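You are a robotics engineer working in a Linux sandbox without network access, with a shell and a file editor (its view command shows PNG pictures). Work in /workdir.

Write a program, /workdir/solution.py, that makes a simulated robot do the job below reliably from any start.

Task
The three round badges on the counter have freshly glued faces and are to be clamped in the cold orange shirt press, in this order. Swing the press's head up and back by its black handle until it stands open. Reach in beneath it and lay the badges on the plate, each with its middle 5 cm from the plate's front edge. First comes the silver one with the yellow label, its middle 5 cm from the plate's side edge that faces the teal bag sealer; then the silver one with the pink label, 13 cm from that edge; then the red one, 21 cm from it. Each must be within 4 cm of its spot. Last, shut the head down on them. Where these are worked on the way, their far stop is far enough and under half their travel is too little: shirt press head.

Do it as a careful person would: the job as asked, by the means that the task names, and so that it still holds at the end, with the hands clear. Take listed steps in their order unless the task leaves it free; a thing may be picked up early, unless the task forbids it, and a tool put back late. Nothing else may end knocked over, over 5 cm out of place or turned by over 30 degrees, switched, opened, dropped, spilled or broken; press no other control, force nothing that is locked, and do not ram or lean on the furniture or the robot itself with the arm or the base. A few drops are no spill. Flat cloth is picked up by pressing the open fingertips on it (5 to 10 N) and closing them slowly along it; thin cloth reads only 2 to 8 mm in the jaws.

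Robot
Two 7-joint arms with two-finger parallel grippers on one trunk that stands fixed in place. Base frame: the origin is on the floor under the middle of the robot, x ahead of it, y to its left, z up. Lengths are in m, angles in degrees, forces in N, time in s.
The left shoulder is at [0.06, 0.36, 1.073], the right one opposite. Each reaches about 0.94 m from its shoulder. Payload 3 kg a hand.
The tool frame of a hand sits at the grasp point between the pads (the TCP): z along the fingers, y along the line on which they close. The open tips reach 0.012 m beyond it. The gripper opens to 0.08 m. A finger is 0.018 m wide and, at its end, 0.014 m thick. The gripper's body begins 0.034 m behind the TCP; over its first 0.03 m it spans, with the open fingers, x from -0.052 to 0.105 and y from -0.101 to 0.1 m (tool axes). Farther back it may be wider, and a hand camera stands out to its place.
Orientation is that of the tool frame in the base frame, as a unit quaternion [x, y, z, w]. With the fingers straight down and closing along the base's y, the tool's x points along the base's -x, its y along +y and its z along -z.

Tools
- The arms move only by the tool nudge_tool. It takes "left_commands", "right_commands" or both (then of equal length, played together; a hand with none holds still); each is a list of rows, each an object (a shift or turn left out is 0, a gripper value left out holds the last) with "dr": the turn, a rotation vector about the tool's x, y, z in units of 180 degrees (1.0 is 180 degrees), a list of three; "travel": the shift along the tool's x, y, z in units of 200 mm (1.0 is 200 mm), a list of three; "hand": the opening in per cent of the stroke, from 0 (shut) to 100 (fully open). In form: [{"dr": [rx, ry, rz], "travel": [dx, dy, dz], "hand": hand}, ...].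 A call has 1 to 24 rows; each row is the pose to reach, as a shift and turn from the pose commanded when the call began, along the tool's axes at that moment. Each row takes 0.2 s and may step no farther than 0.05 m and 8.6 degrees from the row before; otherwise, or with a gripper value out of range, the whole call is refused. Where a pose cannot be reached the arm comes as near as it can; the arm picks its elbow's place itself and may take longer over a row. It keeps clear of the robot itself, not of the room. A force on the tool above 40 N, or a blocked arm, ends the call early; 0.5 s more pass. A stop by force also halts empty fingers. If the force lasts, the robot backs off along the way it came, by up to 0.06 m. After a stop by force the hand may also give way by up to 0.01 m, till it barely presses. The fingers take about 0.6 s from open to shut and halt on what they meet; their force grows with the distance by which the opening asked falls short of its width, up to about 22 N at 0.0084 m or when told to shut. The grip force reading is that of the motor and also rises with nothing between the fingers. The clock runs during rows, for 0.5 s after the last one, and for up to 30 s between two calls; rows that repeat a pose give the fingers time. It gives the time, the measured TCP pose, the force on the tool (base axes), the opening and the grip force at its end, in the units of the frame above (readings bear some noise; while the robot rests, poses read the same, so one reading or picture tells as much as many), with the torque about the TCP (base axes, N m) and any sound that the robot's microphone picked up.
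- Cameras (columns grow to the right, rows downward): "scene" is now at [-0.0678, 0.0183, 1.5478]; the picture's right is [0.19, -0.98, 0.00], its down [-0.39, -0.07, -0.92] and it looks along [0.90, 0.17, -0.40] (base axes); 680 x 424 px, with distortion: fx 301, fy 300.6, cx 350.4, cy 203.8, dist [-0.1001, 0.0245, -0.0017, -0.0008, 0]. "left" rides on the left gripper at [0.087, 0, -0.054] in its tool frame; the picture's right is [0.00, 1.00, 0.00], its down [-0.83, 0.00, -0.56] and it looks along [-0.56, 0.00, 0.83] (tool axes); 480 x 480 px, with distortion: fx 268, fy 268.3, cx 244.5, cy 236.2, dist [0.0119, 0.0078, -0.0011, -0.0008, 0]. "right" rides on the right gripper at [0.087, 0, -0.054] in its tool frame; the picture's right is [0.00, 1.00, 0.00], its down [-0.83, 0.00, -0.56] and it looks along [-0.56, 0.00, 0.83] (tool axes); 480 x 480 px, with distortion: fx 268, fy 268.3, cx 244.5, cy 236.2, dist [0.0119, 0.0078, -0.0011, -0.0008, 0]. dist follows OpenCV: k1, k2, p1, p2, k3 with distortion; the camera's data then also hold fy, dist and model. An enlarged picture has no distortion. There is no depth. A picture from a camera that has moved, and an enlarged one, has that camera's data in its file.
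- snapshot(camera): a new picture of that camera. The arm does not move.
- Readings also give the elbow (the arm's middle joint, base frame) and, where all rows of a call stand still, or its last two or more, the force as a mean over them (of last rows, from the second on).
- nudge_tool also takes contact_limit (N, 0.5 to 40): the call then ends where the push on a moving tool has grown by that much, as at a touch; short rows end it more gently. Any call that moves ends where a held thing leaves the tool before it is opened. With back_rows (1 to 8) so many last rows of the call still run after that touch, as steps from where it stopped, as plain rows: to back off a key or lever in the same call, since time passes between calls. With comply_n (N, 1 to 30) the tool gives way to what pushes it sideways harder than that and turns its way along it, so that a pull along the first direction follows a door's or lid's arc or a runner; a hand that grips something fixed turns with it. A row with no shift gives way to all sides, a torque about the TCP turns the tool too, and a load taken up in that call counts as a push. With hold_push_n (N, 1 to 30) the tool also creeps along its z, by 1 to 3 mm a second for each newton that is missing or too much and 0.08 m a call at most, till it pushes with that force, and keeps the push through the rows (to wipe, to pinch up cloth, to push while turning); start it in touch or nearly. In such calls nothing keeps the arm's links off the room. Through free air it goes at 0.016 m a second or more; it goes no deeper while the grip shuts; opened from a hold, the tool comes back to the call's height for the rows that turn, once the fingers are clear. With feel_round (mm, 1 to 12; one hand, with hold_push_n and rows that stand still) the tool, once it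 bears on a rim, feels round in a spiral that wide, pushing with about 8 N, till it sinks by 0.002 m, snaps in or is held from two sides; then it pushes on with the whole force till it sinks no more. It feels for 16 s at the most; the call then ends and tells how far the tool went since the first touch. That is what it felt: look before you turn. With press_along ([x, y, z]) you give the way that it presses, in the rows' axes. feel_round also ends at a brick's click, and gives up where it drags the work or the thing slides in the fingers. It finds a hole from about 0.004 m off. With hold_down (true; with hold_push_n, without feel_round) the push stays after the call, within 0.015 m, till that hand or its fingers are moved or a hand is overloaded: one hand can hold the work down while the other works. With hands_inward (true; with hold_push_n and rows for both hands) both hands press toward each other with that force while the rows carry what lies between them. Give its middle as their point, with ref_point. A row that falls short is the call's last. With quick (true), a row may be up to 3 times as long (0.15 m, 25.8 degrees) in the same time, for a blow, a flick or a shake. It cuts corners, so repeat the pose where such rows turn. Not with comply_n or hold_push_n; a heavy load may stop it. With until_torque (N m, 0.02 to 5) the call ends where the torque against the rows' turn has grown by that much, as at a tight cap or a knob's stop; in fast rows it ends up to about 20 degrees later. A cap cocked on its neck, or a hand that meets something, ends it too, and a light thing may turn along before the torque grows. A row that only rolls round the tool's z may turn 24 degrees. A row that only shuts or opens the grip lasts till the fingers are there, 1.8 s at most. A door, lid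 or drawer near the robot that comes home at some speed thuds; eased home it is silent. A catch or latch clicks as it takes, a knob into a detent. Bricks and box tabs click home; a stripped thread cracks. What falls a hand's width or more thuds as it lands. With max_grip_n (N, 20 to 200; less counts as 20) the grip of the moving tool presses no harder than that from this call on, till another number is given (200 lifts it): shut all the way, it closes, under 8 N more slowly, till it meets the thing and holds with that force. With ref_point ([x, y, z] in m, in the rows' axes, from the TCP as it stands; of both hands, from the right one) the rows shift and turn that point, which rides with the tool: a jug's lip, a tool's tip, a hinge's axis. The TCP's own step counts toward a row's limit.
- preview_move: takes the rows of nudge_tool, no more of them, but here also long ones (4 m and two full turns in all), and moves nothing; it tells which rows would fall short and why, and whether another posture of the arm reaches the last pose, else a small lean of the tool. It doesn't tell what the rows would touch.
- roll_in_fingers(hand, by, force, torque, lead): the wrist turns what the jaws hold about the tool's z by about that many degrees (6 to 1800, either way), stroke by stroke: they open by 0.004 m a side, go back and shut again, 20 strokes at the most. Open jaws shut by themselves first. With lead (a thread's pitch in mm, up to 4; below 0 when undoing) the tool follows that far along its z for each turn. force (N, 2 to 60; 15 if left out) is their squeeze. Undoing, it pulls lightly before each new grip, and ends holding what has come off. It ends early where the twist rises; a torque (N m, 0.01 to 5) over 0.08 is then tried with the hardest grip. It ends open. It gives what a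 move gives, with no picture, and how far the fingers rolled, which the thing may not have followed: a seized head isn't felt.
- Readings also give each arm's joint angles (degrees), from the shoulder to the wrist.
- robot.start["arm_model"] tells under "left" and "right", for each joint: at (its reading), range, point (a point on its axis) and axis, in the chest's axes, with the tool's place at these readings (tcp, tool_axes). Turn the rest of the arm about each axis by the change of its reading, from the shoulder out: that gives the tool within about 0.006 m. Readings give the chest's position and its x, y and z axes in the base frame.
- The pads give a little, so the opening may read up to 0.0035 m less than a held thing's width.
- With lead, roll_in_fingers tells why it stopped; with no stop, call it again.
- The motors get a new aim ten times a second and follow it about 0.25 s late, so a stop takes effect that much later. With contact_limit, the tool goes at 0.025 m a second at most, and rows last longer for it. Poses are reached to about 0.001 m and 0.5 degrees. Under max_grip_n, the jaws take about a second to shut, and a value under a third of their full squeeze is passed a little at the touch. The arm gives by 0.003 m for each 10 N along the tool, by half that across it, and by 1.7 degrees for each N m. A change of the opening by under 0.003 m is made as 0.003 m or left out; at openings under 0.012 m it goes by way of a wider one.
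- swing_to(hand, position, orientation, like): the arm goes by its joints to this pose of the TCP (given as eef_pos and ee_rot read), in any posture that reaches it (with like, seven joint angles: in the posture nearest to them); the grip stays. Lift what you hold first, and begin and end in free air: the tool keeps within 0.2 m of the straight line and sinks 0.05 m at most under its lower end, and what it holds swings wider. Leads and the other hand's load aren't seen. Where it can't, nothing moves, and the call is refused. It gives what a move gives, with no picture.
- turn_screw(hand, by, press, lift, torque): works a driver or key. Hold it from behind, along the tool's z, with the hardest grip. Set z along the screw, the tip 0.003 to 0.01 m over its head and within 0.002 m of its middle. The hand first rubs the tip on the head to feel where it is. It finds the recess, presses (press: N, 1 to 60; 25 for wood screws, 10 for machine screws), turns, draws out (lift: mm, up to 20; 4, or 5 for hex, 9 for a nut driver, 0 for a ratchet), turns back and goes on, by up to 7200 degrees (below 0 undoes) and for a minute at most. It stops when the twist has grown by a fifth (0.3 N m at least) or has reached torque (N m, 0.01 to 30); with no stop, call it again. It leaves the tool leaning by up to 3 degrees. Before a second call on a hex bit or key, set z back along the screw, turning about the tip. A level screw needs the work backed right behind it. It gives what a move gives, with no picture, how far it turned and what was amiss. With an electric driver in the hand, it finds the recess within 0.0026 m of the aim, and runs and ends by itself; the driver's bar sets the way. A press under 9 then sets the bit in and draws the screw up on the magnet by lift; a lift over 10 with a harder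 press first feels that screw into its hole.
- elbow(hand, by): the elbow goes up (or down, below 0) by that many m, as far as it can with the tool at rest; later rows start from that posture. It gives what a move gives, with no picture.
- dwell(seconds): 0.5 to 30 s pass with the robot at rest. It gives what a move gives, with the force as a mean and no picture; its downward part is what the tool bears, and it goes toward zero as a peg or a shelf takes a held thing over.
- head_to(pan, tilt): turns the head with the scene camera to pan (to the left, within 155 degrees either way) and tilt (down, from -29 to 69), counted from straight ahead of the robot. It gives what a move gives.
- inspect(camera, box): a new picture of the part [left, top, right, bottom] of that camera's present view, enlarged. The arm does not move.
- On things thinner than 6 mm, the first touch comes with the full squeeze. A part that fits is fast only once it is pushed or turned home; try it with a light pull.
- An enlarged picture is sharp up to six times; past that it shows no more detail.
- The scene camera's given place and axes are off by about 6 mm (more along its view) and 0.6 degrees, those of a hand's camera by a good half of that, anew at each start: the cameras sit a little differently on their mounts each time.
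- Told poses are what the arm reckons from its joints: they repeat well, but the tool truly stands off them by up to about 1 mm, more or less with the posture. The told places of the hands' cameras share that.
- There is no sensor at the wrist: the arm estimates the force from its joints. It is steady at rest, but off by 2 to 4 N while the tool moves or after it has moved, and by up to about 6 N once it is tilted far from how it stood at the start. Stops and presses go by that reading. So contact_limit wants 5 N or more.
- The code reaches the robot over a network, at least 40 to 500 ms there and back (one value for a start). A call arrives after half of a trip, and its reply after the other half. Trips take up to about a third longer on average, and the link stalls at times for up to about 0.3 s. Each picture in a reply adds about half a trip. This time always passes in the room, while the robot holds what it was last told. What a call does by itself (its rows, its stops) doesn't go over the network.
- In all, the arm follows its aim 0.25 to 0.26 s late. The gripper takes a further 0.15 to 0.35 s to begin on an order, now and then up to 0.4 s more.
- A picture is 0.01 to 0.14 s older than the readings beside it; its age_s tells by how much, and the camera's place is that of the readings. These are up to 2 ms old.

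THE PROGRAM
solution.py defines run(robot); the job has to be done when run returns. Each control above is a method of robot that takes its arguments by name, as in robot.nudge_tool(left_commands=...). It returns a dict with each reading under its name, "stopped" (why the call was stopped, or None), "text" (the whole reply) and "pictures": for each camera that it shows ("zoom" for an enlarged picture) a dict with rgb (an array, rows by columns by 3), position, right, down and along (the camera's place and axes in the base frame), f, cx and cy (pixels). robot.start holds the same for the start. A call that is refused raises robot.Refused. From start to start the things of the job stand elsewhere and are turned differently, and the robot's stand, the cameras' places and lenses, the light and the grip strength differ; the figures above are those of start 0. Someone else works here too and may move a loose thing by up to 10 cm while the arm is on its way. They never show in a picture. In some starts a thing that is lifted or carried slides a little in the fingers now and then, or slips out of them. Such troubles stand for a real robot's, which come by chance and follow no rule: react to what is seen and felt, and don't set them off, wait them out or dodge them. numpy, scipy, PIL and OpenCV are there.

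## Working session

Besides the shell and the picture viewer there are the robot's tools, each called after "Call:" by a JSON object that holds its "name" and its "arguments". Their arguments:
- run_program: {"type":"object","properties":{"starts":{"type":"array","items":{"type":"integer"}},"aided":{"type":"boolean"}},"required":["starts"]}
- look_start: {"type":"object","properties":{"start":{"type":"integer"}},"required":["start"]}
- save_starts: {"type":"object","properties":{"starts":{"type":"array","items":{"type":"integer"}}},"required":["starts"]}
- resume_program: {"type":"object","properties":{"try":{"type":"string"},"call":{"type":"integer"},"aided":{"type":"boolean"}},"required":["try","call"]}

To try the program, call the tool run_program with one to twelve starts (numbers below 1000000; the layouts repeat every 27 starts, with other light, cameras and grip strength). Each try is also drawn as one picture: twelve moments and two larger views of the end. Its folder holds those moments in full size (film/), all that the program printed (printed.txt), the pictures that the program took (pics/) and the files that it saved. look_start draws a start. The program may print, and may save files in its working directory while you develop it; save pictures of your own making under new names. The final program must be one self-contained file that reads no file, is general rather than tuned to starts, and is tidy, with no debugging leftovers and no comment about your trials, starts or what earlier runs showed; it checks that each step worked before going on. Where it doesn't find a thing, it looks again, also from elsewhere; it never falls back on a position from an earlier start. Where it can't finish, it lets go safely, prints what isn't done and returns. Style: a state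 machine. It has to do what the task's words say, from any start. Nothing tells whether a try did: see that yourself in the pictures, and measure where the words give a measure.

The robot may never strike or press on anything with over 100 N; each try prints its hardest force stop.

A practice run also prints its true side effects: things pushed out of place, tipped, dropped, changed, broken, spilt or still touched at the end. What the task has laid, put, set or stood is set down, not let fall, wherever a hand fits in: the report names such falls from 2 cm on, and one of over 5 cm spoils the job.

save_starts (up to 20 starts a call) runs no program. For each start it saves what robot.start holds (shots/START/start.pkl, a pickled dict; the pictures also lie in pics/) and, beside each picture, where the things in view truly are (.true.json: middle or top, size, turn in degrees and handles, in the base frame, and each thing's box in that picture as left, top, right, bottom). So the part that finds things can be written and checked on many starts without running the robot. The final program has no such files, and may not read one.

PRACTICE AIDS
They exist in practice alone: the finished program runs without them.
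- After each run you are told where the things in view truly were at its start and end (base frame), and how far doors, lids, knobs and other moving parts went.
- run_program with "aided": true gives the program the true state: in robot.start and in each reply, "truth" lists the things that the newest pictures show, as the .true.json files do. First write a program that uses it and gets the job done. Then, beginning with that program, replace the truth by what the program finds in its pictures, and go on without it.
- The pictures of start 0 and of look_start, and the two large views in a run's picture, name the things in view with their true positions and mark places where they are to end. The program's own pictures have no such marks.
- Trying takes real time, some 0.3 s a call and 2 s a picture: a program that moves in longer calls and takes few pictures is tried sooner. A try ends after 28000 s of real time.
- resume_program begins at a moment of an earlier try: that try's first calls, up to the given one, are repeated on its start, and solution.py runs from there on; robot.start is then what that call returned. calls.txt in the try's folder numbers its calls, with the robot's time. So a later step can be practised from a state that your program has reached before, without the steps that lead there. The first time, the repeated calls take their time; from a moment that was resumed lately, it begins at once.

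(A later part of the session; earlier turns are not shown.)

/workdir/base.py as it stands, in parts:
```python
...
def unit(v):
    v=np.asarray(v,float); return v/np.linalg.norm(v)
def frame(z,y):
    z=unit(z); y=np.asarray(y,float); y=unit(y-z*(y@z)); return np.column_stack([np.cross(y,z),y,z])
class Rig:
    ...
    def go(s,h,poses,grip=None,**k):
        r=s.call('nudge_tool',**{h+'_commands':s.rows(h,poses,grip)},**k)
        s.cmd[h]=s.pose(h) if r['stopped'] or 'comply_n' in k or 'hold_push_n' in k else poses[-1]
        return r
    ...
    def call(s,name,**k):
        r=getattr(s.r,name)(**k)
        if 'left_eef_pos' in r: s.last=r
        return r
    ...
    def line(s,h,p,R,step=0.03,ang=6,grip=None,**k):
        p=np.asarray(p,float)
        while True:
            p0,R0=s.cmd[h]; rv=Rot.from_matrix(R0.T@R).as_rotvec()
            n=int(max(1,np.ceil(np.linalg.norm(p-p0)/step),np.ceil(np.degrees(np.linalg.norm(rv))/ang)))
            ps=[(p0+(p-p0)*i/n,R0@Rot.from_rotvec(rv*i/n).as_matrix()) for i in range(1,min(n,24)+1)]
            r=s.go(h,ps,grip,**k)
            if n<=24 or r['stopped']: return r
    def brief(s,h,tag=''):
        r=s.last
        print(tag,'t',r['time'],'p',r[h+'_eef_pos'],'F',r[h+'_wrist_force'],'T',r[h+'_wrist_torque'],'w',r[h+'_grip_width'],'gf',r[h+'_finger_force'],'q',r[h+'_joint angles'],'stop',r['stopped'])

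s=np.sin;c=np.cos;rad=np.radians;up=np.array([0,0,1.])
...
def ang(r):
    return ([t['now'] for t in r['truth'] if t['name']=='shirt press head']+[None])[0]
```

Call:
{"name": "run_program", "arguments": {"starts": [0,1], "aided": true}}

```text
start 0: the program ran to its end; ended at 52 s after 50 calls; force stops 14, the hardest at 46 N; side effects: none; picture: runs/007_start0/film.png
truly, at the start (base frame, m): shirt press head middle [0.762, -0.185, 0.979], turned to -0.0 degrees (shut 0.0, open 55.0); badge blank middle [0.573, 0.442, 0.883], turned -178.0 degrees; shirt press platen top [0.748, -0.185, 0.955], turned -90.0 degrees; badge blank middle [0.641, 0.226, 0.883], turned -105.0 degrees; pin badge middle [0.62, 0.532, 0.883], turned -84.0 degrees
truly, at the end (base frame, m): shirt press head middle [0.762, -0.185, 0.979], turned to 0.1 degrees (shut 0.0, open 55.0); badge blank middle [0.573, 0.442, 0.883], turned -178.0 degrees; shirt press platen top [0.748, -0.185, 0.955], turned -90.0 degrees; badge blank middle [0.641, 0.226, 0.883], turned -105.0 degrees; pin badge middle [0.62, 0.532, 0.883], turned -84.0 degrees; shirt press heat knob middle [0.497, -0.175, 0.898], turned to 0.0 degrees (shut 0.0, open 120.0); shirt press power switch middle [0.503, -0.065, 0.906], turned to -7.0 degrees (shut -7.0, open 7.0)
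truly, parts that move: shirt press head turns from 0 (shut) to 55 (open) degrees: -0 at the start, -0 to 17.1 on the way, 0.1 at the end; shirt press heat knob turns from 0 (shut) to 120 (open) degrees: 0 at the start, 0 to 0 on the way, 0 at the end; shirt press power switch turns from -7 (shut) to 7 (open) degrees: -7 at the start, -7 to -7 on the way, -7 at the end
.1, -24.9, 19.1, -51.6] stop None
shut 0.021 t 20.3 p [0.6284, -0.185, 1.0351] F [2.3, 0.4, -0.4] T [0.07, 0.16, -0.01] w 0.0 gf 17.8 q [38.2, 1.2, -21.7, 132.9, -24.6, 18.6, -51.8] stop None
s ang -0.0 slip [ 0.     -0.0001  0.0207] F [ 2.3  0.4 -0.4] tan -0.1 0.0  []
up ang 4.9 slip [0.0003 0.     0.0212] F [1.4 1.3 1.1] tan 1.4 0.0101 stopped in row 6 (right hand):  at 42 N (the readings are from []
up ang 6.5 slip [-0.0004 -0.0017  0.0205] F [-1.3  0.6  0.2] tan -0.1 0.0002 stopped in row 5 (right hand):  at 41 N (the readings are from []
up ang 8.1 slip [ 0.0005 -0.0042  0.0215] F [ 0.7  3.3 -1.2] tan -1.0 0.0067 stopped in row 5 (right hand):  at 41 N (the readings are from []
up ang 9.7 slip [-0.0012 -0.0056  0.0211] F [0.3 1.1 0. ] tan 0.1 0.0125 stopped in row 5 (right hand):  at 41 N (the readings are from []
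up ang 11.3 slip [ 0.0003 -0.0083  0.0202] F [ 1.6  2.  -0.3] tan 0.2 0.0175 stopped in row 5 (right hand):  at 42 N (the readings are from []
up ang 12.8 slip [-0.0004 -0.0049  0.0207] F [-0.7  0.2  0.6] tan 0.3 0.0234 stopped in row 5 (right hand):  at 42 N (the readings are from []
up ang 14.2 slip [ 0.0006 -0.0074  0.0183] F [0.7 1.5 2.1] tan 2.2 0.0302 stopped in row 5 (right hand):  at 42 N (the readings are from []
up ang 15.2 slip [-0.0016 -0.0113  0.0148] F [0.3 0.3 1.2] tan 1.2 0.0378 stopped in row 6 (right hand):  at 42 N (the readings are from []
up ang 16.0 slip [-0.0011 -0.0128  0.0075] F [-4.3  2.1 -1.1] tan -2.8 0.0464 stopped in row 6 (right hand):  at 46 N (the readings are from []
up ang 16.4 slip [-0.0012 -0.0182  0.0011] F [-0.3  0.6  0.6] tan 0.4 0.0591 stopped in row 6 (right hand):  at 45 N (the readings are from []
up ang 17.0 slip [-0.0017 -0.0233  0.0013] F [ 0.1  2.3 -0.7] tan -0.6 0.0711 stopped in row 6 (right hand):  at 46 N (the readings are from []
up ang 17.1 slip [-0.0004 -0.0277 -0.0075] F [0.4 1.4 1.5] tan 1.5 0.0794 stopped in row 6 (right hand):  at 42 N (the readings are from []
up ang 17.1 slip [-0.0005 -0.0294 -0.0067] F [-5.6 -0.4 -2.8] tan -4.9 0.08 stopped in row 6 (right hand):  at 44 N (the readings are from []
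up ang 17.1 slip [-0.001  -0.0294 -0.0069] F [-1.8 -1.3 -0.3] tan -1.0 0.08 stopped in row 6 (right hand):  at 43 N (the readings are from []
down ang 8.5 slip [-0.001   0.0011  0.0222] F [1.2 1.6 1.9] tan 2.2 0.0792  []
down ang 0.2 slip [-0.0007  0.0022  0.0246] F [2.3 2.4 2.4] tan 2.7 0.079  ['heard: thud']
end ang 0.1 slip [-0.0014  0.001   0.0246] F [1.2 2.6 1. ] tan 1.2 0.0796  []

start 1: the program ran to its end; ended at 52 s after 50 calls; force stops 15, the hardest at 43 N; side effects: heat press head is still touched; picture: runs/007_start1/film.png
truly, at the start (base frame, m): shirt press head middle [0.762, -0.185, 0.979], turned to -0.0 degrees (shut 0.0, open 55.0); badge blank middle [0.736, 0.493, 0.883], turned 82.0 degrees; shirt press platen top [0.748, -0.185, 0.955], turned -90.0 degrees; badge blank middle [0.646, 0.263, 0.883], turned 85.0 degrees; pin badge middle [0.616, 0.558, 0.883], turned -14.0 degrees
truly, at the end (base frame, m): shirt press head middle [0.762, -0.185, 0.979], turned to -0.0 degrees (shut 0.0, open 55.0); badge blank middle [0.736, 0.493, 0.883], turned 82.0 degrees; shirt press platen top [0.748, -0.185, 0.955], turned -90.0 degrees; badge blank middle [0.646, 0.263, 0.883], turned 85.0 degrees; pin badge middle [0.616, 0.558, 0.883], turned -14.0 degrees; shirt press heat knob middle [0.497, -0.175, 0.898], turned to 0.0 degrees (shut 0.0, open 120.0); shirt press power switch middle [0.503, -0.065, 0.906], turned to -7.0 degrees (shut -7.0, open 7.0)
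truly, parts that move: shirt press head turns from 0 (shut) to 55 (open) degrees: -0 at the start, -0 to 13.8 on the way, -0 at the end; shirt press heat knob turns from 0 (shut) to 120 (open) degrees: 0 at the start, 0 to 0 on the way, 0 at the end; shirt press power switch turns from -7 (shut) to 7 (open) degrees: -7 at the start, -7 to -7 on the way, -7 at the end
19.1, -50.9] stop None
shut 0.021 t 20.0 p [0.6275, -0.1852, 1.0351] F [3.5, 0.0, 0.1] T [-0.02, 0.3, 0.03] w 0.0 gf 28.7 q [28.1, 1.1, -11.8, 133.0, -26.1, 18.6, -50.8] stop None
s ang -0.0 slip [0.0002 0.0008 0.0202] F [3.5 0.  0.1] tan 0.6 0.0  []
up ang 0.7 slip [ 0.0005 -0.0004  0.0198] F [ 0.6 -1.  -0.3] tan -0.2 0.0039 stopped in row 4 (right hand):  at 41 N (the readings are from []
up ang 1.5 slip [ 0.0002 -0.0015  0.0189] F [ 1.1  0.6 -0.7] tan -0.5 0.003 stopped in row 5 (right hand):  at 41 N (the readings are from []
up ang 2.8 slip [-0.0006 -0.001   0.0211] F [ 1.5 -0.4 -0.8] tan -0.5 0.0162 stopped in row 5 (right hand):  at 41 N (the readings are from []
up ang 4.0 slip [-0.0004 -0.0026  0.0207] F [ 1.7 -0.4 -1.3] tan -0.9 0.012 stopped in row 5 (right hand):  at 40 N (the readings are from []
up ang 4.9 slip [-0.0005 -0.006   0.018 ] F [ 0.7 -0.4 -1.9] tan -1.7 0.0099 stopped in row 5 (right hand):  at 40 N (the readings are from []
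up ang 5.7 slip [-0.0004 -0.0069  0.0179] F [1.1 0.7 0. ] tan 0.3 0.0129 stopped in row 5 (right hand):  at 41 N (the readings are from []
up ang 7.1 slip [ 0.0002 -0.0067  0.0204] F [ 0.4  0.3 -0.5] tan -0.4 0.0162 stopped in row 5 (right hand):  at 42 N (the readings are from []
up ang 8.4 slip [-0.001  -0.0038  0.0204] F [ 2.   0.8 -0.7] tan -0.1 0.0327 stopped in row 5 (right hand):  at 42 N (the readings are from []
up ang 9.5 slip [-0.0008 -0.0038  0.0179] F [ 0.7  0.6 -1.9] tan -1.6 0.0363 stopped in row 5 (right hand):  at 43 N (the readings are from []
up ang 10.4 slip [-0.0008 -0.0066  0.017 ] F [ 0.5 -0.2 -0.8] tan -0.6 0.0258 stopped in row 5 (right hand):  at 42 N (the readings are from []
up ang 10.9 slip [ 0.0001 -0.0089  0.0153] F [0.2 1.4 0.4] tan 0.4 0.0438 stopped in row 5 (right hand):  at 43 N (the readings are from []
up ang 12.0 slip [-0.001  -0.0077  0.0168] F [ 1.7  1.6 -1.3] tan -0.6 0.0339 stopped in row 5 (right hand):  at 43 N (the readings are from []
up ang 13.0 slip [-0.0006 -0.0092  0.0145] F [ 2.2  0.7 -0.1] tan 0.7 0.0378 stopped in row 5 (right hand):  at 42 N (the readings are from []
up ang 13.8 slip [-0.0007 -0.0111  0.0125] F [1.2 0.  0.4] tan 0.8 0.042 stopped in row 6 (right hand):  at 43 N (the readings are from []
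down ang 5.8 slip [-0.0002  0.0054  0.0244] F [ 0.5 -2.7  3.9] tan 3.9 0.0462  []
down ang -0.0 slip [-0.0005  0.0056  0.0246] F [-0.3  0.4 10.1] tan 10.0 0.0462  ['heard: thud']
end ang -0.0 slip [0.     0.0039 0.0224] F [ 6.  -1.2  6.6] tan 7.4 0.0792  []
```

```bash
cd /workdir; cat base.py > solution.py; cat >> solution.py <<'E'
def run(robot):
    g=Rig(robot)
    h='right'
    hd=[t for t in robot.start['truth'] if t['name']=='shirt press head'][0]
    piv=np.array(hd['pivot']); v=unit(hd['axis']); u=np.cross(v,up)
    def P(th,a=-0.375,n=0.053):
        th=rad(th); return piv+u*(a*c(th)+n*s(th))+up*(-a*s(th)+n*c(th))
    def R(t):
        return frame(u*s(rad(t))-up*c(rad(t)),-u)
    def H(t):
        return frame(u*s(rad(t))-up*c(rad(t)),-v)
    near=(piv-[0.06,-0.36,0])@u<0.8
    tt=(lambda th: 5-th*0.2) if near else (lambda th: 25-th*0.5)
    D=0.021
    def pose(th): return P(th)+R(tt(th))[:,2]*D,R(tt(th))
    t=tt(0)
    g.line(h,P(0)+up*0.2-u*0.03,R(t/2),grip=60)
    g.line(h,P(0)-R(t)[:,2]*0.06,R(t))
    g.line(h,*pose(0),step=0.015)
    def rep(tag):
        r0=g.last
        r=g.call('snapshot',camera='right')
        F=np.array(r0[h+'_wrist_force']); a=ang(r); tan=unit(P(a+.01)-P(a))
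        import re
        m=re.search(r'row (\d+).*at (\d+) N',r0['stopped'] or '')
        print(f'{tag} ang {a} bar {g.pose(h)[1].T@(P(a)-g.pose(h)[0]+v*((g.pose(h)[0]-piv)@v))} tan {F@tan:.1f}',r0[h+'_grip_width'],r0[h+'_finger_force'],m.groups() if m else r0['stopped'],[l for l in r0['text'].split('\n') if 'hear' in l or 'short' in l])
        return a,tan
    a,tan=rep('s')
    top=58 if near else 37
    for i in range(14):
        g.go(h,[pose(a)],grip=0); w=g.last[h+'_grip_width'];gf=g.last[h+'_finger_force']
        st=[2,3,4,5][min(i,3)]
        g.go(h,[pose(x) for x in np.minimum(a+np.arange(1,25)*st,top)[:int(np.ceil((top-a)/st))]],grip=0)
        a,tan=rep(f'up {st} {w} {gf}')
        if a>top-5: break
    g.brief(h)
    g.go(h,[pose(a)]);g.go(h,[pose(a)],grip=60)
    p,Rr=g.cmd[h]; g.line(h,p-Rr[:,2]*0.07,Rr); g.brief(h)
    if near: return
    def hook(th,tr,back=0,gap=0.0):
        Q=H(tr-th); return P(th)-v*0.035-Q[:,0]*(0.019+gap)-Q[:,2]*back,Q
    g.line(h,*hook(a,75,0.08,0.006),grip=0);g.brief(h)
    g.line(h,*hook(a,75,0.0,0.006),step=0.01);g.brief(h); rep('in')
    g.call('snapshot',camera='scene')
    a0=a
    for x in np.arange(a0+3,61,2.5):
        tr=75+(x-a0)/(58-a0)*17
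        p,Q=hook(x,tr); g.line(h,p,Q,step=0.01)
        a,tan=rep(f'hook {x:.1f} {tr:.0f} q4 {g.last[h+"_joint angles"][3]}')
    g.brief(h)
    g.call('snapshot',camera='scene')
    g.line(h,*hook(a,88,0.0,0.003),step=0.01);g.line(h,*hook(a,88,0.1,0.003),step=0.02); rep('out')
E
```

```text
(no output)
```

Call:
{"name": "run_program", "arguments": {"starts": [2,15,12], "aided": true}}

```text
start 2: the program ran to its end; ended at 79 s after 101 calls; force stops 35, the hardest at 50 N; side effects: heat press head is still touched; picture: runs/008_start2/film.png
truly, at the start (base frame, m): shirt press head middle [0.762, -0.285, 0.979], turned to -0.0 degrees (shut 0.0, open 55.0); badge blank middle [0.695, 0.002, 0.883], turned 55.0 degrees; shirt press platen top [0.748, -0.285, 0.955], turned -90.0 degrees; badge blank middle [0.696, 0.16, 0.883], turned 73.0 degrees; pin badge middle [0.575, 0.276, 0.883], turned 40.0 degrees
truly, at the end (base frame, m): shirt press head middle [0.763, -0.285, 1.028], turned to 12.1 degrees (shut 0.0, open 55.0); badge blank middle [0.695, 0.002, 0.883], turned 55.0 degrees; badge blank middle [0.696, 0.16, 0.883], turned 73.0 degrees; pin badge middle [0.575, 0.276, 0.883], turned 40.0 degrees; shirt press heat knob middle [0.497, -0.275, 0.898], turned to 0.0 degrees (shut 0.0, open 120.0); shirt press power switch middle [0.503, -0.165, 0.906], turned to -7.0 degrees (shut -7.0, open 7.0)
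truly, parts that move: shirt press head turns from 0 (shut) to 55 (open) degrees: -0 at the start, -0 to 26 on the way, 12.1 at the end; shirt press heat knob turns from 0 (shut) to 120 (open) degrees: 0 at the start, 0 to 0 on the way, 0 at the end; shirt press power switch turns from -7 (shut) to 7 (open) degrees: -7 at the start, -7 to -7 on the way, -7 at the end
8, 22.7, -21.1] stop None
in ang 4.5 bar [ 0.025  0.    -0.   ] tan -0.5 0.0 15.0 None []
hook 7.5 76 q4 135.4 ang 5.3 bar [ 0.0212 -0.      0.0006] tan 0.8 0.0 0.1 ('3', '40') []
hook 10.0 77 q4 133.1 ang 7.5 bar [ 0.0201 -0.      0.0011] tan -37.7 0.0 0.0 None []
hook 12.5 78 q4 130.5 ang 10.1 bar [ 0.0202 -0.      0.0015] tan -39.0 0.0 0.1 None []
hook 15.0 78 q4 130.2 ang 10.9 bar [ 0.0233 -0.      0.0009] tan -0.7 0.0 0.2 ('2', '41') []
hook 17.5 79 q4 128.6 ang 12.2 bar [ 0.0268 -0.     -0.0006] tan 1.1 0.0 0.0 ('4', '41') []
hook 20.0 80 q4 127.6 ang 13.6 bar [ 0.0275 -0.0001 -0.0005] tan 0.1 0.0 0.0 ('4', '42') []
hook 22.5 81 q4 132.0 ang 20.0 bar [ 0.021  -0.     -0.0009] tan -1.8 0.0 0.1 ('7', '45') []
hook 25.0 82 q4 132.9 ang 20.8 bar [ 0.0212  0.0001 -0.0014] tan -1.8 0.0 0.0 ('4', '45') []
hook 27.5 82 q4 133.6 ang 21.2 bar [ 0.0209  0.0001 -0.0026] tan -1.1 0.0 0.2 ('3', '50') []
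hook 30.0 83 q4 133.7 ang 21.4 bar [ 0.0213  0.     -0.0039] tan -0.5 0.0 0.0 ('3', '44') []
hook 32.5 84 q4 133.6 ang 21.7 bar [ 0.0211  0.0001 -0.005 ] tan -0.1 0.0 0.0 ('3', '44') []
hook 35.0 85 q4 133.3 ang 22.3 bar [ 0.0226  0.     -0.0065] tan 1.5 0.0 0.1 ('3', '44') []
hook 37.5 85 q4 132.7 ang 22.7 bar [ 0.0228  0.0001 -0.0086] tan 0.5 0.0 0.1 ('3', '44') []
hook 40.0 86 q4 131.8 ang 23.3 bar [ 0.0223  0.0001 -0.01  ] tan -0.8 0.0 0.1 ('3', '44') []
hook 42.5 87 q4 131.0 ang 23.8 bar [ 0.023   0.0002 -0.0113] tan -1.0 0.0 0.0 ('3', '44') []
hook 45.0 88 q4 129.9 ang 24.3 bar [ 0.0224  0.0002 -0.013 ] tan 0.6 0.0 0.2 ('3', '44') []
hook 47.5 89 q4 129.2 ang 24.6 bar [ 0.0227  0.0003 -0.0152] tan 0.9 0.0 0.0 ('3', '45') []
hook 50.0 89 q4 128.3 ang 25.1 bar [ 0.0228  0.0003 -0.0175] tan -0.1 0.0 0.0 ('3', '44') []
hook 52.5 90 q4 127.4 ang 25.3 bar [ 0.0215  0.0004 -0.0183] tan -0.6 0.0 0.2 ('3', '46') []
hook 55.0 91 q4 126.7 ang 25.7 bar [ 0.0225  0.0004 -0.0204] tan -0.3 0.0 0.1 ('3', '46') []
hook 57.5 92 q4 126.1 ang 25.9 bar [ 0.0222  0.0005 -0.022 ] tan -2.4 0.0002 0.1 ('3', '46') []
hook 60.0 93 q4 125.5 ang 26.0 bar [ 0.0221  0.0006 -0.0239] tan -0.1 0.0 0.1 ('3', '48') []
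 t 75.7 p [0.6781, -0.3147, 1.1795] F [1.3, 1.5, -1.0] T [-0.08, -0.07, -0.11] w 0.0 gf 0.1 q [44.9, -9.0, -40.2, 125.5, -25.2, 22.2, -156.2] stop stopped in row 3 (right hand): the force on the tool passed its limit at 48 N (the readings are from after the stop); the commanded pose is now the measured one
out ang 12.1 bar [ 0.0207 -0.0002  0.0072] tan -2.2 0.0 0.1 ('4', '42') []

start 15: the program ran to its end; ended at 97 s after 103 calls; force stops 37, the hardest at 56 N; side effects: none; picture: runs/008_start15/film.png
truly, at the start (base frame, m): shirt press head middle [0.762, -0.135, 0.979], turned to -0.0 degrees (shut 0.0, open 55.0); badge blank middle [0.725, 0.296, 0.883], turned -165.0 degrees; shirt press platen top [0.748, -0.135, 0.955], turned -90.0 degrees; badge blank middle [0.736, 0.417, 0.883], turned 164.0 degrees; pin badge middle [0.591, 0.58, 0.883], turned -27.0 degrees
truly, at the end (base frame, m): shirt press head middle [0.763, -0.135, 1.029], turned to 12.4 degrees (shut 0.0, open 55.0); badge blank middle [0.725, 0.296, 0.883], turned -165.0 degrees; badge blank middle [0.736, 0.417, 0.883], turned 164.0 degrees; pin badge middle [0.591, 0.58, 0.883], turned -27.0 degrees; shirt press heat knob middle [0.497, -0.125, 0.898], turned to 0.0 degrees (shut 0.0, open 120.0); shirt press power switch middle [0.503, -0.015, 0.906], turned to -7.0 degrees (shut -7.0, open 7.0)
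truly, parts that move: shirt press head turns from 0 (shut) to 55 (open) degrees: -0 at the start, -0 to 19.5 on the way, 12.4 at the end; shirt press heat knob turns from 0 (shut) to 120 (open) degrees: 0 at the start, 0 to 0 on the way, 0 at the end; shirt press power switch turns from -7 (shut) to 7 (open) degrees: -7 at the start, -7 to -7 on the way, -7 at the end
.5 None []
hook 5.0 76 q4 134.6 ang 1.5 bar [0.0197 0.0002 0.0003] tan -32.3 0.0 32.1 None []
hook 7.5 77 q4 134.0 ang 2.6 bar [ 0.0242  0.0002 -0.0001] tan -1.0 0.0 0.1 ('2', '41') []
hook 10.0 77 q4 133.1 ang 3.5 bar [ 0.0238  0.0001 -0.0001] tan 0.0 0.0 0.1 ('4', '40') []
hook 12.5 78 q4 132.2 ang 4.2 bar [ 0.0224  0.0001 -0.    ] tan 1.0 0.0 0.0 ('4', '41') []
hook 15.0 79 q4 131.3 ang 5.5 bar [ 0.0258  0.0002 -0.002 ] tan 0.5 0.0 0.0 ('4', '41') []
hook 17.5 80 q4 130.6 ang 6.7 bar [ 0.0257  0.0001 -0.0023] tan 0.3 0.0 0.2 ('5', '42') []
hook 20.0 80 q4 130.1 ang 7.3 bar [ 0.0225  0.0001 -0.0019] tan -0.6 0.0 0.0 ('4', '42') []
hook 22.5 81 q4 129.8 ang 8.7 bar [ 0.0273  0.0001 -0.0037] tan 0.8 0.0 0.0 ('4', '43') []
hook 25.0 82 q4 129.6 ang 9.5 bar [ 0.0237  0.0001 -0.0045] tan 0.0 0.0 0.0 ('4', '43') []
hook 27.5 83 q4 129.7 ang 10.5 bar [ 0.0248 -0.     -0.0059] tan 0.4 0.0 0.2 ('4', '44') []
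hook 30.0 84 q4 129.8 ang 11.4 bar [ 0.0241 -0.0002 -0.0073] tan -0.2 0.0 0.0 ('4', '44') []
hook 32.5 84 q4 129.8 ang 12.6 bar [ 0.026  -0.0004 -0.0097] tan -0.5 0.0 0.0 ('4', '45') []
hook 35.0 85 q4 129.9 ang 13.7 bar [ 0.0256 -0.0004 -0.0112] tan 0.2 0.0 0.1 ('4', '45') []
hook 37.5 86 q4 129.8 ang 14.9 bar [ 0.0259 -0.0005 -0.0132] tan -1.1 0.0 0.2 ('4', '45') []
hook 40.0 87 q4 129.5 ang 15.8 bar [ 0.025  -0.0005 -0.0154] tan -0.9 0.0 0.0 ('4', '45') []
hook 42.5 87 q4 129.2 ang 16.8 bar [ 0.025  -0.0005 -0.0165] tan -0.3 0.0 0.1 ('4', '46') []
hook 45.0 88 q4 128.5 ang 17.6 bar [ 0.024  -0.0005 -0.0188] tan 0.2 0.0 0.1 ('4', '47') []
hook 47.5 89 q4 128.0 ang 18.2 bar [ 0.0236 -0.0005 -0.0201] tan 0.5 0.0 0.1 ('4', '46') []
hook 50.0 90 q4 127.3 ang 18.8 bar [ 0.023  -0.0005 -0.0226] tan -1.0 0.0 0.0 ('4', '47') []
hook 52.5 90 q4 127.1 ang 18.8 bar [ 0.0214 -0.0005 -0.021 ] tan -0.9 0.0 0.0 ('2', '40') []
hook 55.0 91 q4 126.8 ang 19.2 bar [ 0.0221 -0.0005 -0.0231] tan -1.1 0.0 0.0 ('3', '50') []
hook 57.5 92 q4 126.2 ang 19.5 bar [ 0.0225 -0.0005 -0.0248] tan 0.1 0.0 0.0 ('3', '51') []
hook 60.0 93 q4 125.7 ang 19.5 bar [ 0.0215 -0.0004 -0.0262] tan -1.5 0.0002 0.1 ('3', '49') []
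 t 91.8 p [0.6597, -0.1633, 1.1413] F [-2.3, -0.2, -0.5] T [-0.06, 0.03, 0.05] w 0.0002 gf 0.1 q [11.0, -2.5, 6.0, 125.7, -37.5, 18.0, -130.8] stop stopped in row 3 (right hand): the force on the tool passed its limit at 49 N (the readings are from after the stop); the commanded pose is now the measured one
out ang 12.4 bar [-0.0238 -0.0008  0.0979] tan -0.6 0.0 0.1 None []

start 12: the program ran to its end; ended at 43 s after 49 calls; force stops 14, the hardest at 46 N; side effects: none; picture: runs/008_start12/film.png
truly, at the start (base frame, m): shirt press head middle [0.373, -0.705, 0.979], turned to -0.0 degrees (shut 0.0, open 55.0); badge blank middle [0.676, -0.075, 0.883], turned 134.0 degrees; shirt press platen top [0.363, -0.695, 0.955], turned -135.0 degrees; badge blank middle [0.697, -0.174, 0.883], turned -28.0 degrees; pin badge middle [0.807, -0.085, 0.883], turned 102.0 degrees
truly, at the end (base frame, m): shirt press head middle [0.373, -0.705, 1.026], turned to 11.6 degrees (shut 0.0, open 55.0); badge blank middle [0.676, -0.075, 0.883], turned 134.0 degrees; badge blank middle [0.697, -0.174, 0.883], turned -28.0 degrees; pin badge middle [0.807, -0.085, 0.883], turned 102.0 degrees; shirt press heat knob middle [0.193, -0.511, 0.898], turned to 0.0 degrees (shut 0.0, open 120.0); shirt press power switch middle [0.274, -0.437, 0.906], turned to -7.0 degrees (shut -7.0, open 7.0)
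truly, parts that move: shirt press head turns from 0 (shut) to 55 (open) degrees: -0 at the start, -0 to 11.6 on the way, 11.6 at the end; shirt press heat knob turns from 0 (shut) to 120 (open) degrees: 0 at the start, 0 to 0 on the way, 0 at the end; shirt press power switch turns from -7 (shut) to 7 (open) degrees: -7 at the start, -7 to -7 on the way, -7 at the end
s ang -0.0 bar [-0.0001  0.0001 -0.0213] tan 0.1 0.0481 0.1 None []
up 2 0.0 27.2 ang 0.4 bar [ 0.0001  0.     -0.0175] tan -1.6 0.0003 0.1 ('3', '41') []
up 3 0.0 0.1 ang 0.7 bar [ 0.      0.0006 -0.0164] tan -0.5 0.0 0.0 ('3', '42') []
up 4 0.0 0.0 ang 2.1 bar [ 0.     -0.0024 -0.0209] tan 1.2 0.0003 1.4 ('2', '44') []
up 5 0.0 0.0 ang 3.4 bar [ 0.      0.0003 -0.0203] tan -1.7 0.0 0.1 ('2', '46') []
up 5 0.0 0.0 ang 5.1 bar [ 0.0001 -0.001  -0.0221] tan -1.9 0.0 0.0 ('2', '44') []
up 5 0.0 0.0 ang 6.2 bar [ 0.0001 -0.0002 -0.0196] tan -2.0 0.0 0.0 ('2', '44') []
up 5 0.0 0.1 ang 7.1 bar [ 0.      0.0011 -0.0182] tan -1.2 0.0032 0.0 ('2', '45') []
up 5 0.0 28.7 ang 7.4 bar [ 0.0002  0.0015 -0.016 ] tan -4.5 0.0099 0.1 ('2', '45') []
up 5 0.0 0.0 ang 8.8 bar [ 0.     -0.0001 -0.0204] tan -2.3 0.0 0.1 ('2', '45') []
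up 5 0.0 0.1 ang 9.5 bar [-0.0001  0.0022 -0.0182] tan -0.6 0.0032 1.6 ('2', '45') []
up 5 0.0 27.8 ang 10.0 bar [ 0.0002  0.0004 -0.0167] tan -3.8 0.0 1.0 ('2', '46') []
up 5 0.0 0.1 ang 11.1 bar [-0.      0.0018 -0.0186] tan -1.0 0.0032 0.0 ('2', '44') []
up 5 0.0 28.3 ang 10.9 bar [ 0.      0.0017 -0.0162] tan -0.3 0.009 2.3 ('2', '46') []
up 5 0.0 0.1 ang 11.6 bar [ 0.0001  0.0019 -0.0172] tan -1.6 0.0017 0.1 ('2', '44') []
 t 38.9 p [0.286, -0.6169, 1.1102] F [0.2, 0.2, -1.7] T [0.05, -0.04, -0.05] w 0.0017 gf 0.1 q [15.7, -65.0, -47.2, 146.2, -42.8, 88.6, -53.4] stop stopped in row 2 (right hand): the force on the tool passed its limit at 44 N (the readings are from after the stop); the commanded pose is now the measured one
 t 43.2 p [0.2815, -0.614, 1.1769] F [-0.1, 0.9, -2.2] T [0.08, -0.06, -0.06] w 0.0476 gf 0.0 q [16.4, -64.2, -40.6, 138.7, -38.0, 95.1, -54.5] stop None
```

```bash
cd /workdir; head -17 runs/008_start2/printed.txt | cut -c1-150; head -16 runs/008_start15/printed.txt | cut -c1-150
```

```text
s ang -0.0 bar [-0.0001  0.0002 -0.0212] tan 0.3 0.048 0.1 None []
up 2 0.0 14.1 ang 0.8 bar [-0.0001 -0.0003 -0.02  ] tan -0.5 0.0053 0.0 ('4', '41') []
up 3 0.0 0.0 ang 1.8 bar [ 0.0001  0.0013 -0.0207] tan -0.7 0.0026 0.1 ('3', '42') []
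up 4 0.0 15.4 ang 1.7 bar [-0.0001  0.0011 -0.0172] tan -2.4 0.001 1.5 ('3', '44') []
up 5 0.0 0.1 ang 2.2 bar [ 0.0001  0.0019 -0.0195] tan -6.5 0.0005 1.6 ('3', '44') []
up 5 0.0 15.8 ang 2.0 bar [-0.      0.0016 -0.0173] tan -6.1 0.0012 2.6 ('2', '46') []
up 5 0.0 0.0 ang 3.0 bar [ 0.0001  0.0024 -0.0194] tan -3.2 0.001 2.2 ('3', '44') []
up 5 0.0 16.0 ang 2.7 bar [-0.      0.0033 -0.017 ] tan -3.0 0.0096 0.0 ('2', '46') []
up 5 0.0 0.0 ang 3.2 bar [ 0.0001  0.0027 -0.0187] tan -5.7 0.0019 0.1 ('3', '46') []
up 5 0.0 15.5 ang 3.2 bar [ 0.      0.0013 -0.0178] tan -1.0 0.005 2.0 ('2', '46') []
up 5 0.0 0.0 ang 3.7 bar [ 0.0001  0.0031 -0.0182] tan -1.7 0.0058 1.7 ('3', '45') []
up 5 0.0 13.7 ang 3.7 bar [ 0.0001  0.0037 -0.0174] tan -3.2 0.0096 0.0 ('2', '45') []
up 5 0.0 0.0 ang 4.0 bar [ 0.0001  0.0017 -0.0182] tan -4.8 0.0012 2.3 ('3', '45') []
up 5 0.0 16.0 ang 3.7 bar [ 0.0001  0.0028 -0.0175] tan -3.1 0.0074 0.6 ('2', '46') []
up 5 0.0 0.1 ang 4.5 bar [ 0.0002  0.002  -0.0193] tan -1.5 0.0005 0.9 ('3', '44') []
 t 37.4 p [0.6317, -0.2845, 1.0648] F [0.7, 0.1, -1.7] T [0.13, 0.08, 0.08] w 0.0005 gf 0.9 q [12.2, -2.7, -4.2, 129.2, -6.0, 34.1, -77.4] stop stoppe
 t 40.8 p [0.6042, -0.2849, 1.1273] F [0.6, 0.9, -1.8] T [0.04, -0.16, 0.01] w 0.048 gf 0.1 q [12.3, -12.4, -3.8, 131.4, -6.0, 38.7, -77.8] stop None
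s ang -0.0 bar [ 0.      0.0008 -0.0206] tan 1.4 0.0481 0.2 None []
up 2 0.0 33.6 ang 0.9 bar [ 0.0001  0.002  -0.0187] tan -0.2 0.0002 0.1 ('4', '42') []
up 3 0.0 0.1 ang 1.4 bar [ 0.0001  0.003  -0.0163] tan -2.0 0.0036 0.6 ('3', '42') []
up 4 0.0 34.0 ang 1.4 bar [ 0.0002  0.0013 -0.0175] tan -1.7 0.0 2.7 ('3', '45') []
up 5 0.0 0.0 ang 3.0 bar [ 0.0001  0.0036 -0.0169] tan 0.3 0.0034 1.5 ('3', '46') []
up 5 0.0 33.9 ang 3.2 bar [-0.      0.0101 -0.0044] tan 2.0 0.004 5.0 ('3', '49') []
up 5 0.0002 0.6 ang 0.6 bar [ 0.0002  0.0033 -0.0169] tan -5.3 0.004 1.9 ('3', '47') ['heard: thud']
up 5 0.0 34.3 ang 0.3 bar [ 0.0002  0.0026 -0.0167] tan -6.1 0.0065 0.0 ('3', '48') ['heard: thud']
up 5 0.0 0.1 ang 0.7 bar [ 0.0002  0.0025 -0.0165] tan -5.9 0.0025 0.9 ('3', '45') []
up 5 0.0 33.7 ang 0.4 bar [ 0.      0.0036 -0.0168] tan -1.6 0.0099 0.4 ('3', '47') ['heard: thud']
up 5 0.0 0.0 ang 0.4 bar [ 0.0002  0.0025 -0.0166] tan -5.2 0.0023 0.9 ('3', '45') ['heard: thud']
up 5 0.0 33.6 ang 0.0 bar [ 0.0002  0.002  -0.0164] tan -4.6 0.0005 2.4 ('3', '46') ['heard: thud']
up 5 0.0 0.0 ang -0.0 bar [ 0.0002  0.0027 -0.0165] tan -5.2 0.0027 1.6 ('3', '45') ['heard: thud']
up 5 0.0 34.2 ang 0.1 bar [ 0.      0.0072 -0.0068] tan 10.6 0.0 34.9 ('3', '46') []
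up 5 0.0005 2.4 ang 2.0 bar [ 0.0002  0.0041 -0.018 ] tan -9.2 0.004 3.3 ('3', '47') []
 t 44.5 p [0.6301, -0.1359, 1.0506] F [-4.2, 0.6, -8.6] T [-0.11, 0.12, -0.03] w 0.004 gf 3.3 q [17.6, 4.5, 5.1, 121.9, -14.8, 36.1, -56.7] stop stopp
```

```bash
cd /workdir; cat >> base.py <<'E'
import re
class Press:
    def __init__(s,robot):
        hd=[t for t in robot.start['truth'] if t['name']=='shirt press head'][0]
        s.piv=np.array(hd['pivot']); s.v=unit(hd['axis']); s.u=np.cross(s.v,up)
    def P(k,th,a=-0.375,n=0.053):
        th=rad(th); return k.piv+k.u*(a*c(th)+n*s(th))+up*(-a*s(th)+n*c(th))
    def R(k,t): return frame(k.u*s(rad(t))-up*c(rad(t)),-k.u*c(rad(t))-up*s(rad(t)))
    def H(k,t): return frame(k.u*s(rad(t))-up*c(rad(t)),-k.v)
    def hook(k,th,tr,back=0,gap=0.0,side=-0.035):
        Q=k.H(tr-th); return k.P(th)+k.v*side-Q[:,0]*(0.0195+gap)-Q[:,2]*back,Q
    def angle(k,p):
        d=p-k.piv; return np.degrees(np.arctan2(d[2],-d@k.u)-np.arctan2(0.053,0.375))
def rep(g,k,h,tag):
    r0=g.last
    r=g.call('snapshot',camera=h)
    F=np.array(r0[h+'_wrist_force']); a=ang(r); tan=unit(k.P(a+.01)-k.P(a)); ra=unit(k.P(a)-k.piv)
    m=re.search(r'row (\d+).*at (\d+) N',r0['stopped'] or '')
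    p,Q=g.pose(h)
    print(f'{tag} ang {a} bar {np.round(1000*Q.T@(k.P(a)-p+k.v*((p-k.piv)@k.v)))} F {F@tan:.1f} {F@ra:.1f} {F@k.v:.1f}',r0[h+'_grip_width'],m.groups() if m else r0['stopped'],*[l for l in r0['text'].split('\n') if 'hear' in l or 'short' in l or 'back' in l])
    return a
E
cat base.py > solution.py; cat >> solution.py <<'E'
def run(robot):
    g=Rig(robot); h='right'; k=Press(robot)
    tr=66
    g.line(h,k.P(0)+up*0.2-k.u*0.1,k.R(10),grip=0)
    g.line(h,k.P(0)+up*0.12-k.u*0.1,k.H(30))
    g.line(h,*k.hook(0,tr,0.07,0.005));g.brief(h)
    g.line(h,*k.hook(0,tr,-0.003,0.005),step=0.015)
    a=rep(g,k,h,'in')
    def hk(x): return k.hook(x,tr,-0.003)
    def cur():
        p,Q=g.pose(h); return k.angle(p+Q[:,0]*0.0195)
    def pose(x,lead):
        p,Q=hk(x); return p+unit(k.P(x+.01)-k.P(x))*lead,Q
    g.go(h,[pose(0,l) for l in (0,0.005,0.01,0.013)]); a=rep(g,k,h,'pre')
    for l in np.arange(0.015,0.03,0.002):
        g.go(h,[pose(0,l-0.001),pose(0,l)]+[pose(0,l)]*2); a=rep(g,k,h,f'slow {l:.3f}')
        if g.last['stopped']: break
    for name,kw in [('limit',dict(contact_limit=30)),('comply',dict(comply_n=3)),('plain',{})]:
        g.go(h,[pose(a,l) for l in (0,0.005,0.01,0.013)]); a=rep(g,k,h,'pre')
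        g.go(h,[pose(a,0.016),pose(a,0.019)]+[pose(a+0.25*i,0.019) for i in range(1,20)],**kw); a=rep(g,k,h,name)
        if not g.last['stopped']: g.go(h,[g.pose(h)] )
    for st in [2,3,3,4,4,5]:
        if a>36: break
        g.go(h,[pose(a,l) for l in (0,0.005,0.01)])
        g.go(h,[pose(a+st*i,0.019) for i in range(0,24) if a+st*i<42]); a=rep(g,k,h,f'st {st}')
        if not g.last['stopped']: break
    g.brief(h)
E
```

```text
(no output)
```

Call:
{"name": "run_program", "arguments": {"starts": [2,15,1], "aided": true}}

```text
start 2: the program ran to its end; ended at 50 s after 54 calls; force stops 9, the hardest at 47 N; side effects: none; picture: runs/009_start2/film.png
truly, at the start (base frame, m): shirt press head middle [0.762, -0.285, 0.979], turned to -0.0 degrees (shut 0.0, open 55.0); badge blank middle [0.695, 0.002, 0.883], turned 55.0 degrees; shirt press platen top [0.748, -0.285, 0.955], turned -90.0 degrees; badge blank middle [0.696, 0.16, 0.883], turned 73.0 degrees; pin badge middle [0.575, 0.276, 0.883], turned 40.0 degrees
truly, at the end (base frame, m): shirt press head middle [0.776, -0.285, 1.083], turned to 26.2 degrees (shut 0.0, open 55.0); badge blank middle [0.695, 0.002, 0.883], turned 55.0 degrees; shirt press platen top [0.748, -0.285, 0.955], turned -90.0 degrees; badge blank middle [0.696, 0.16, 0.883], turned 73.0 degrees; pin badge middle [0.575, 0.276, 0.883], turned 40.0 degrees; shirt press heat knob middle [0.497, -0.275, 0.898], turned to 0.0 degrees (shut 0.0, open 120.0); shirt press power switch middle [0.503, -0.165, 0.906], turned to -7.0 degrees (shut -7.0, open 7.0)
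truly, parts that move: shirt press head turns from 0 (shut) to 55 (open) degrees: -0 at the start, -0 to 26.2 on the way, 26.2 at the end; shirt press heat knob turns from 0 (shut) to 120 (open) degrees: 0 at the start, 0 to 0 on the way, 0 at the end; shirt press power switch turns from -7 (shut) to 7 (open) degrees: -7 at the start, -7 to -7 on the way, -7 at the end
 t 10.4 p [0.544, -0.3193, 1.0589] F [1.2, 1.5, 1.0] T [-0.1, 0.08, -0.09] w 0.0 gf 15.2 q [67.8, -49.2, -68.5, 154.8, -140.5, 37.0, -73.6] stop None
in ang -0.0 bar [25. -0. -3.] F -0.1 -0.4 3.0 0.0 None
pre ang 0.2 bar [20. -0. -3.] F -38.2 -1.0 2.9 0.0 None
slow 0.015 ang 0.4 bar [19. -0. -3.] F -37.6 -1.7 2.6 0.0 None
slow 0.017 ang 0.7 bar [19. -0. -3.] F -36.6 -3.4 2.3 0.0 None
slow 0.019 ang 1.0 bar [20. -0. -3.] F -37.7 -3.6 2.7 0.0 None
slow 0.021 ang 1.3 bar [20. -0. -3.] F -38.0 -3.0 2.1 0.0 None
slow 0.023 ang 1.5 bar [19. -0. -3.] F -38.9 -3.4 2.2 0.0 None
slow 0.025 ang 1.8 bar [19. -0. -3.] F -38.9 -4.3 3.1 0.0 None
slow 0.027 ang 2.1 bar [19. -0. -3.] F -39.2 -3.9 3.2 0.0 None
slow 0.029 ang 2.3 bar [20. -0. -2.] F -3.3 -1.0 1.1 0.0 ('2', '40')
pre ang 2.4 bar [20. -0. -2.] F -1.6 -0.9 1.8 0.0 ('4', '40')
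limit ang 2.5 bar [20. -0. -1.] F -2.9 -3.6 1.2 0.0 stopped in row 1 (right hand): the force on the tool changed by as much as was asked; the commanded pose now lies on the row's line, as far along as the tool got
pre ang 2.6 bar [19. -0. -3.] F -39.9 -0.1 2.6 0.0 None
comply ang 8.3 bar [20. -0. -2.] F -39.1 0.5 1.2 0.0 None
pre ang 10.2 bar [20. -0. -2.] F -40.1 -0.2 3.7 0.0 None
plain ang 12.2 bar [29. -0. -4.] F -0.6 -1.8 2.7 0.0 ('2', '43')
st 2 ang 13.1 bar [23.  0. -4.] F -0.4 -1.5 2.3 0.0 ('2', '42')
st 3 ang 16.4 bar [32.  0. -7.] F 0.5 -0.9 2.1 0.0 ('3', '43')
st 3 ang 17.2 bar [23. -0. -4.] F 0.8 -1.7 0.5 0.0 ('2', '41')
st 4 ang 20.9 bar [37.  0. -8.] F -0.5 -1.3 0.3 0.0 ('3', '44')
st 4 ang 22.0 bar [25. -0. -5.] F -0.2 -0.8 1.4 0.0 ('2', '42')
st 5 ang 26.2 bar [ 41.  -0. -10.] F 1.1 -2.8 3.1 0.0 ('2', '47')
 t 50.3 p [0.6563, -0.3196, 1.1778] F [2.9, 3.1, -0.7] T [-0.1, 0.1, -0.06] w 0.0 gf 0.0 q [79.6, -33.6, -68.5, 126.6, -66.1, 35.4, -131.4] stop stopped in row 2 (right hand): the force on the tool passed its limit at 47 N (the readings are from after the stop); the commanded pose is now the measured one

start 15: the program ran to its end; ended at 51 s after 51 calls; force stops 10, the hardest at 52 N; side effects: none; picture: runs/009_start15/film.png
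truly, at the start (base frame, m): shirt press head middle [0.762, -0.135, 0.979], turned to -0.0 degrees (shut 0.0, open 55.0); badge blank middle [0.725, 0.296, 0.883], turned -165.0 degrees; shirt press platen top [0.748, -0.135, 0.955], turned -90.0 degrees; badge blank middle [0.736, 0.417, 0.883], turned 164.0 degrees; pin badge middle [0.591, 0.58, 0.883], turned -27.0 degrees
truly, at the end (base frame, m): shirt press head middle [0.766, -0.135, 1.046], turned to 16.6 degrees (shut 0.0, open 55.0); badge blank middle [0.725, 0.296, 0.883], turned -165.0 degrees; badge blank middle [0.736, 0.417, 0.883], turned 164.0 degrees; pin badge middle [0.591, 0.58, 0.883], turned -27.0 degrees; shirt press heat knob middle [0.497, -0.125, 0.898], turned to 0.0 degrees (shut 0.0, open 120.0); shirt press power switch middle [0.503, -0.015, 0.906], turned to -7.0 degrees (shut -7.0, open 7.0)
truly, parts that move: shirt press head turns from 0 (shut) to 55 (open) degrees: -0 at the start, -0 to 16.6 on the way, 16.6 at the end; shirt press heat knob turns from 0 (shut) to 120 (open) degrees: 0 at the start, 0 to 0 on the way, 0 at the end; shirt press power switch turns from -7 (shut) to 7 (open) degrees: -7 at the start, -7 to -7 on the way, -7 at the end
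 t 9.6 p [0.5438, -0.1702, 1.0596] F [-1.9, 1.6, 1.7] T [-0.21, 0.38, 0.02] w 0.0 gf 33.4 q [12.4, -13.5, 9.8, 144.9, -127.6, 24.4, -38.3] stop None
in ang -0.0 bar [24. -0. -3.] F 1.1 3.1 1.3 0.0 None
pre ang 0.0 bar [20.  0. -3.] F -31.5 3.3 0.8 0.0 None
slow 0.015 ang 0.1 bar [20.  0. -3.] F -36.5 1.5 3.2 0.0 None
slow 0.017 ang 0.3 bar [20.  0. -3.] F -37.4 3.5 3.7 0.0 None
slow 0.019 ang 0.5 bar [20.  0. -3.] F -38.0 3.3 3.6 0.0 None
slow 0.021 ang 0.8 bar [20.  0. -3.] F -38.5 2.1 2.6 0.0 None
slow 0.023 ang 1.1 bar [20.  0. -3.] F -39.0 2.1 3.2 0.0 None
slow 0.025 ang 1.4 bar [20.  0. -3.] F -38.9 2.8 3.6 0.0 None
slow 0.027 ang 1.7 bar [20.  0. -2.] F -6.2 1.5 0.1 0.0004 ('3', '40')
pre ang 1.7 bar [20.  0. -3.] F -31.5 3.5 0.3 0.0002 None
limit ang 2.5 bar [20.  0. -3.] F 0.3 2.0 1.8 0.0 ('5', '40')
pre ang 2.5 bar [19.  0. -2.] F -24.9 4.0 0.0 0.0 None
comply ang 3.1 bar [20.  0. -3.] F -1.2 2.3 1.9 0.0 ('6', '40')
pre ang 3.1 bar [20.  0. -2.] F -26.4 2.9 -0.4 0.0002 None
plain ang 3.3 bar [20.  0. -2.] F 0.8 1.3 1.6 0.0 ('4', '40')
st 2 ang 5.2 bar [29.  0. -5.] F -0.1 2.2 1.3 0.0 ('3', '42')
st 3 ang 7.7 bar [33.  0. -6.] F 0.1 1.9 2.5 0.0 ('3', '43')
st 3 ang 10.6 bar [35. -0. -8.] F 0.2 1.8 2.1 0.0 ('3', '44')
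st 4 ang 12.3 bar [29.  0. -5.] F -0.8 1.2 0.7 0.0 ('3', '49')
st 4 ang 14.7 bar [33.  0. -8.] F -0.7 1.8 0.1 0.0 ('2', '49')
st 5 ang 16.6 bar [30.  0. -7.] F -0.6 1.5 2.0 0.0 ('2', '52')
 t 50.6 p [0.6347, -0.1691, 1.1302] F [-1.6, 2.0, 0.1] T [-0.23, 0.14, -0.09] w 0.0 gf 0.2 q [8.3, -5.7, 6.5, 130.7, -63.4, 12.3, -107.6] stop stopped in row 2 (right hand): the force on the tool passed its limit at 52 N (the readings are from after the stop); the commanded pose is now the measured one

start 1: the program ran to its end; ended at 45 s after 42 calls; force stops 10, the hardest at 49 N; side effects: none; picture: runs/009_start1/film.png
truly, at the start (base frame, m): shirt press head middle [0.762, -0.185, 0.979], turned to -0.0 degrees (shut 0.0, open 55.0); badge blank middle [0.736, 0.493, 0.883], turned 82.0 degrees; shirt press platen top [0.748, -0.185, 0.955], turned -90.0 degrees; badge blank middle [0.646, 0.263, 0.883], turned 85.0 degrees; pin badge middle [0.616, 0.558, 0.883], turned -14.0 degrees
truly, at the end (base frame, m): shirt press head middle [0.783, -0.185, 1.099], turned to 30.5 degrees (shut 0.0, open 55.0); badge blank middle [0.736, 0.493, 0.883], turned 82.0 degrees; shirt press platen top [0.748, -0.185, 0.955], turned -90.0 degrees; badge blank middle [0.646, 0.263, 0.883], turned 85.0 degrees; pin badge middle [0.616, 0.558, 0.883], turned -14.0 degrees; shirt press heat knob middle [0.497, -0.175, 0.898], turned to 0.0 degrees (shut 0.0, open 120.0); shirt press power switch middle [0.503, -0.065, 0.906], turned to -7.0 degrees (shut -7.0, open 7.0)
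truly, parts that move: shirt press head turns from 0 (shut) to 55 (open) degrees: -0 at the start, -0 to 30.5 on the way, 30.5 at the end; shirt press heat knob turns from 0 (shut) to 120 (open) degrees: 0 at the start, 0 to 0 on the way, 0 at the end; shirt press power switch turns from -7 (shut) to 7 (open) degrees: -7 at the start, -7 to -7 on the way, -7 at the end
 t 9.7 p [0.5435, -0.22, 1.0591] F [1.0, 0.8, -2.2] T [-0.19, -0.05, 0.09] w 0.0 gf 30.7 q [30.9, -16.7, -15.2, 147.8, -135.5, 24.2, -39.2] stop None
in ang -0.0 bar [25.  0. -3.] F -1.2 -0.6 0.5 0.0 None
pre ang 0.0 bar [19.  0. -3.] F -31.9 -4.4 2.6 0.0 None
slow 0.015 ang 0.0 bar [19. -0. -3.] F -36.3 -5.7 2.6 0.0 None
slow 0.017 ang 0.0 bar [19. -0. -2.] F -5.7 -1.0 -2.3 0.0009 ('3', '40')
pre ang 0.0 bar [19.  0. -2.] F -33.1 -1.8 -0.4 0.0 None
limit ang 0.8 bar [19. -0. -1.] F -2.8 -1.4 -0.3 0.0 ('5', '40')
pre ang 0.8 bar [19. -0. -3.] F -31.0 -2.7 2.0 0.0 None
comply ang 5.8 bar [19. -0. -3.] F -41.5 -0.6 -0.3 0.0 None
pre ang 6.6 bar [20. -0. -3.] F -1.9 -1.9 0.4 0.0 ('3', '40')
plain ang 6.8 bar [20. -0. -3.] F -2.0 -1.7 -0.2 0.0 ('4', '40')
st 2 ang 19.2 bar [30.  0. -6.] F -1.0 -2.0 0.8 0.0 ('8', '45')
st 3 ang 21.2 bar [30. -0. -7.] F -0.7 -1.8 -0.1 0.0 ('2', '46')
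st 3 ang 23.4 bar [31. -0. -7.] F -0.9 -2.6 -0.5 0.0 ('2', '46')
st 4 ang 26.1 bar [34.  0. -9.] F -1.7 -0.9 0.4 0.0 ('3', '47')
st 4 ang 28.7 bar [ 34.  -0. -10.] F -1.5 -3.2 -0.4 0.0 ('2', '46')
st 5 ang 30.5 bar [30.  0. -7.] F 1.2 -1.5 0.0 0.0 ('2', '49')
 t 44.8 p [0.6769, -0.2185, 1.2131] F [1.9, 0.0, 0.0] T [-0.08, 0.12, -0.04] w 0.0 gf 0.0 q [37.4, -5.4, -22.8, 116.0, -18.4, 35.1, -154.0] stop stopped in row 2 (right hand): the force on the tool passed its limit at 49 N (the readings are from after the stop); the commanded pose is now the measured one
```

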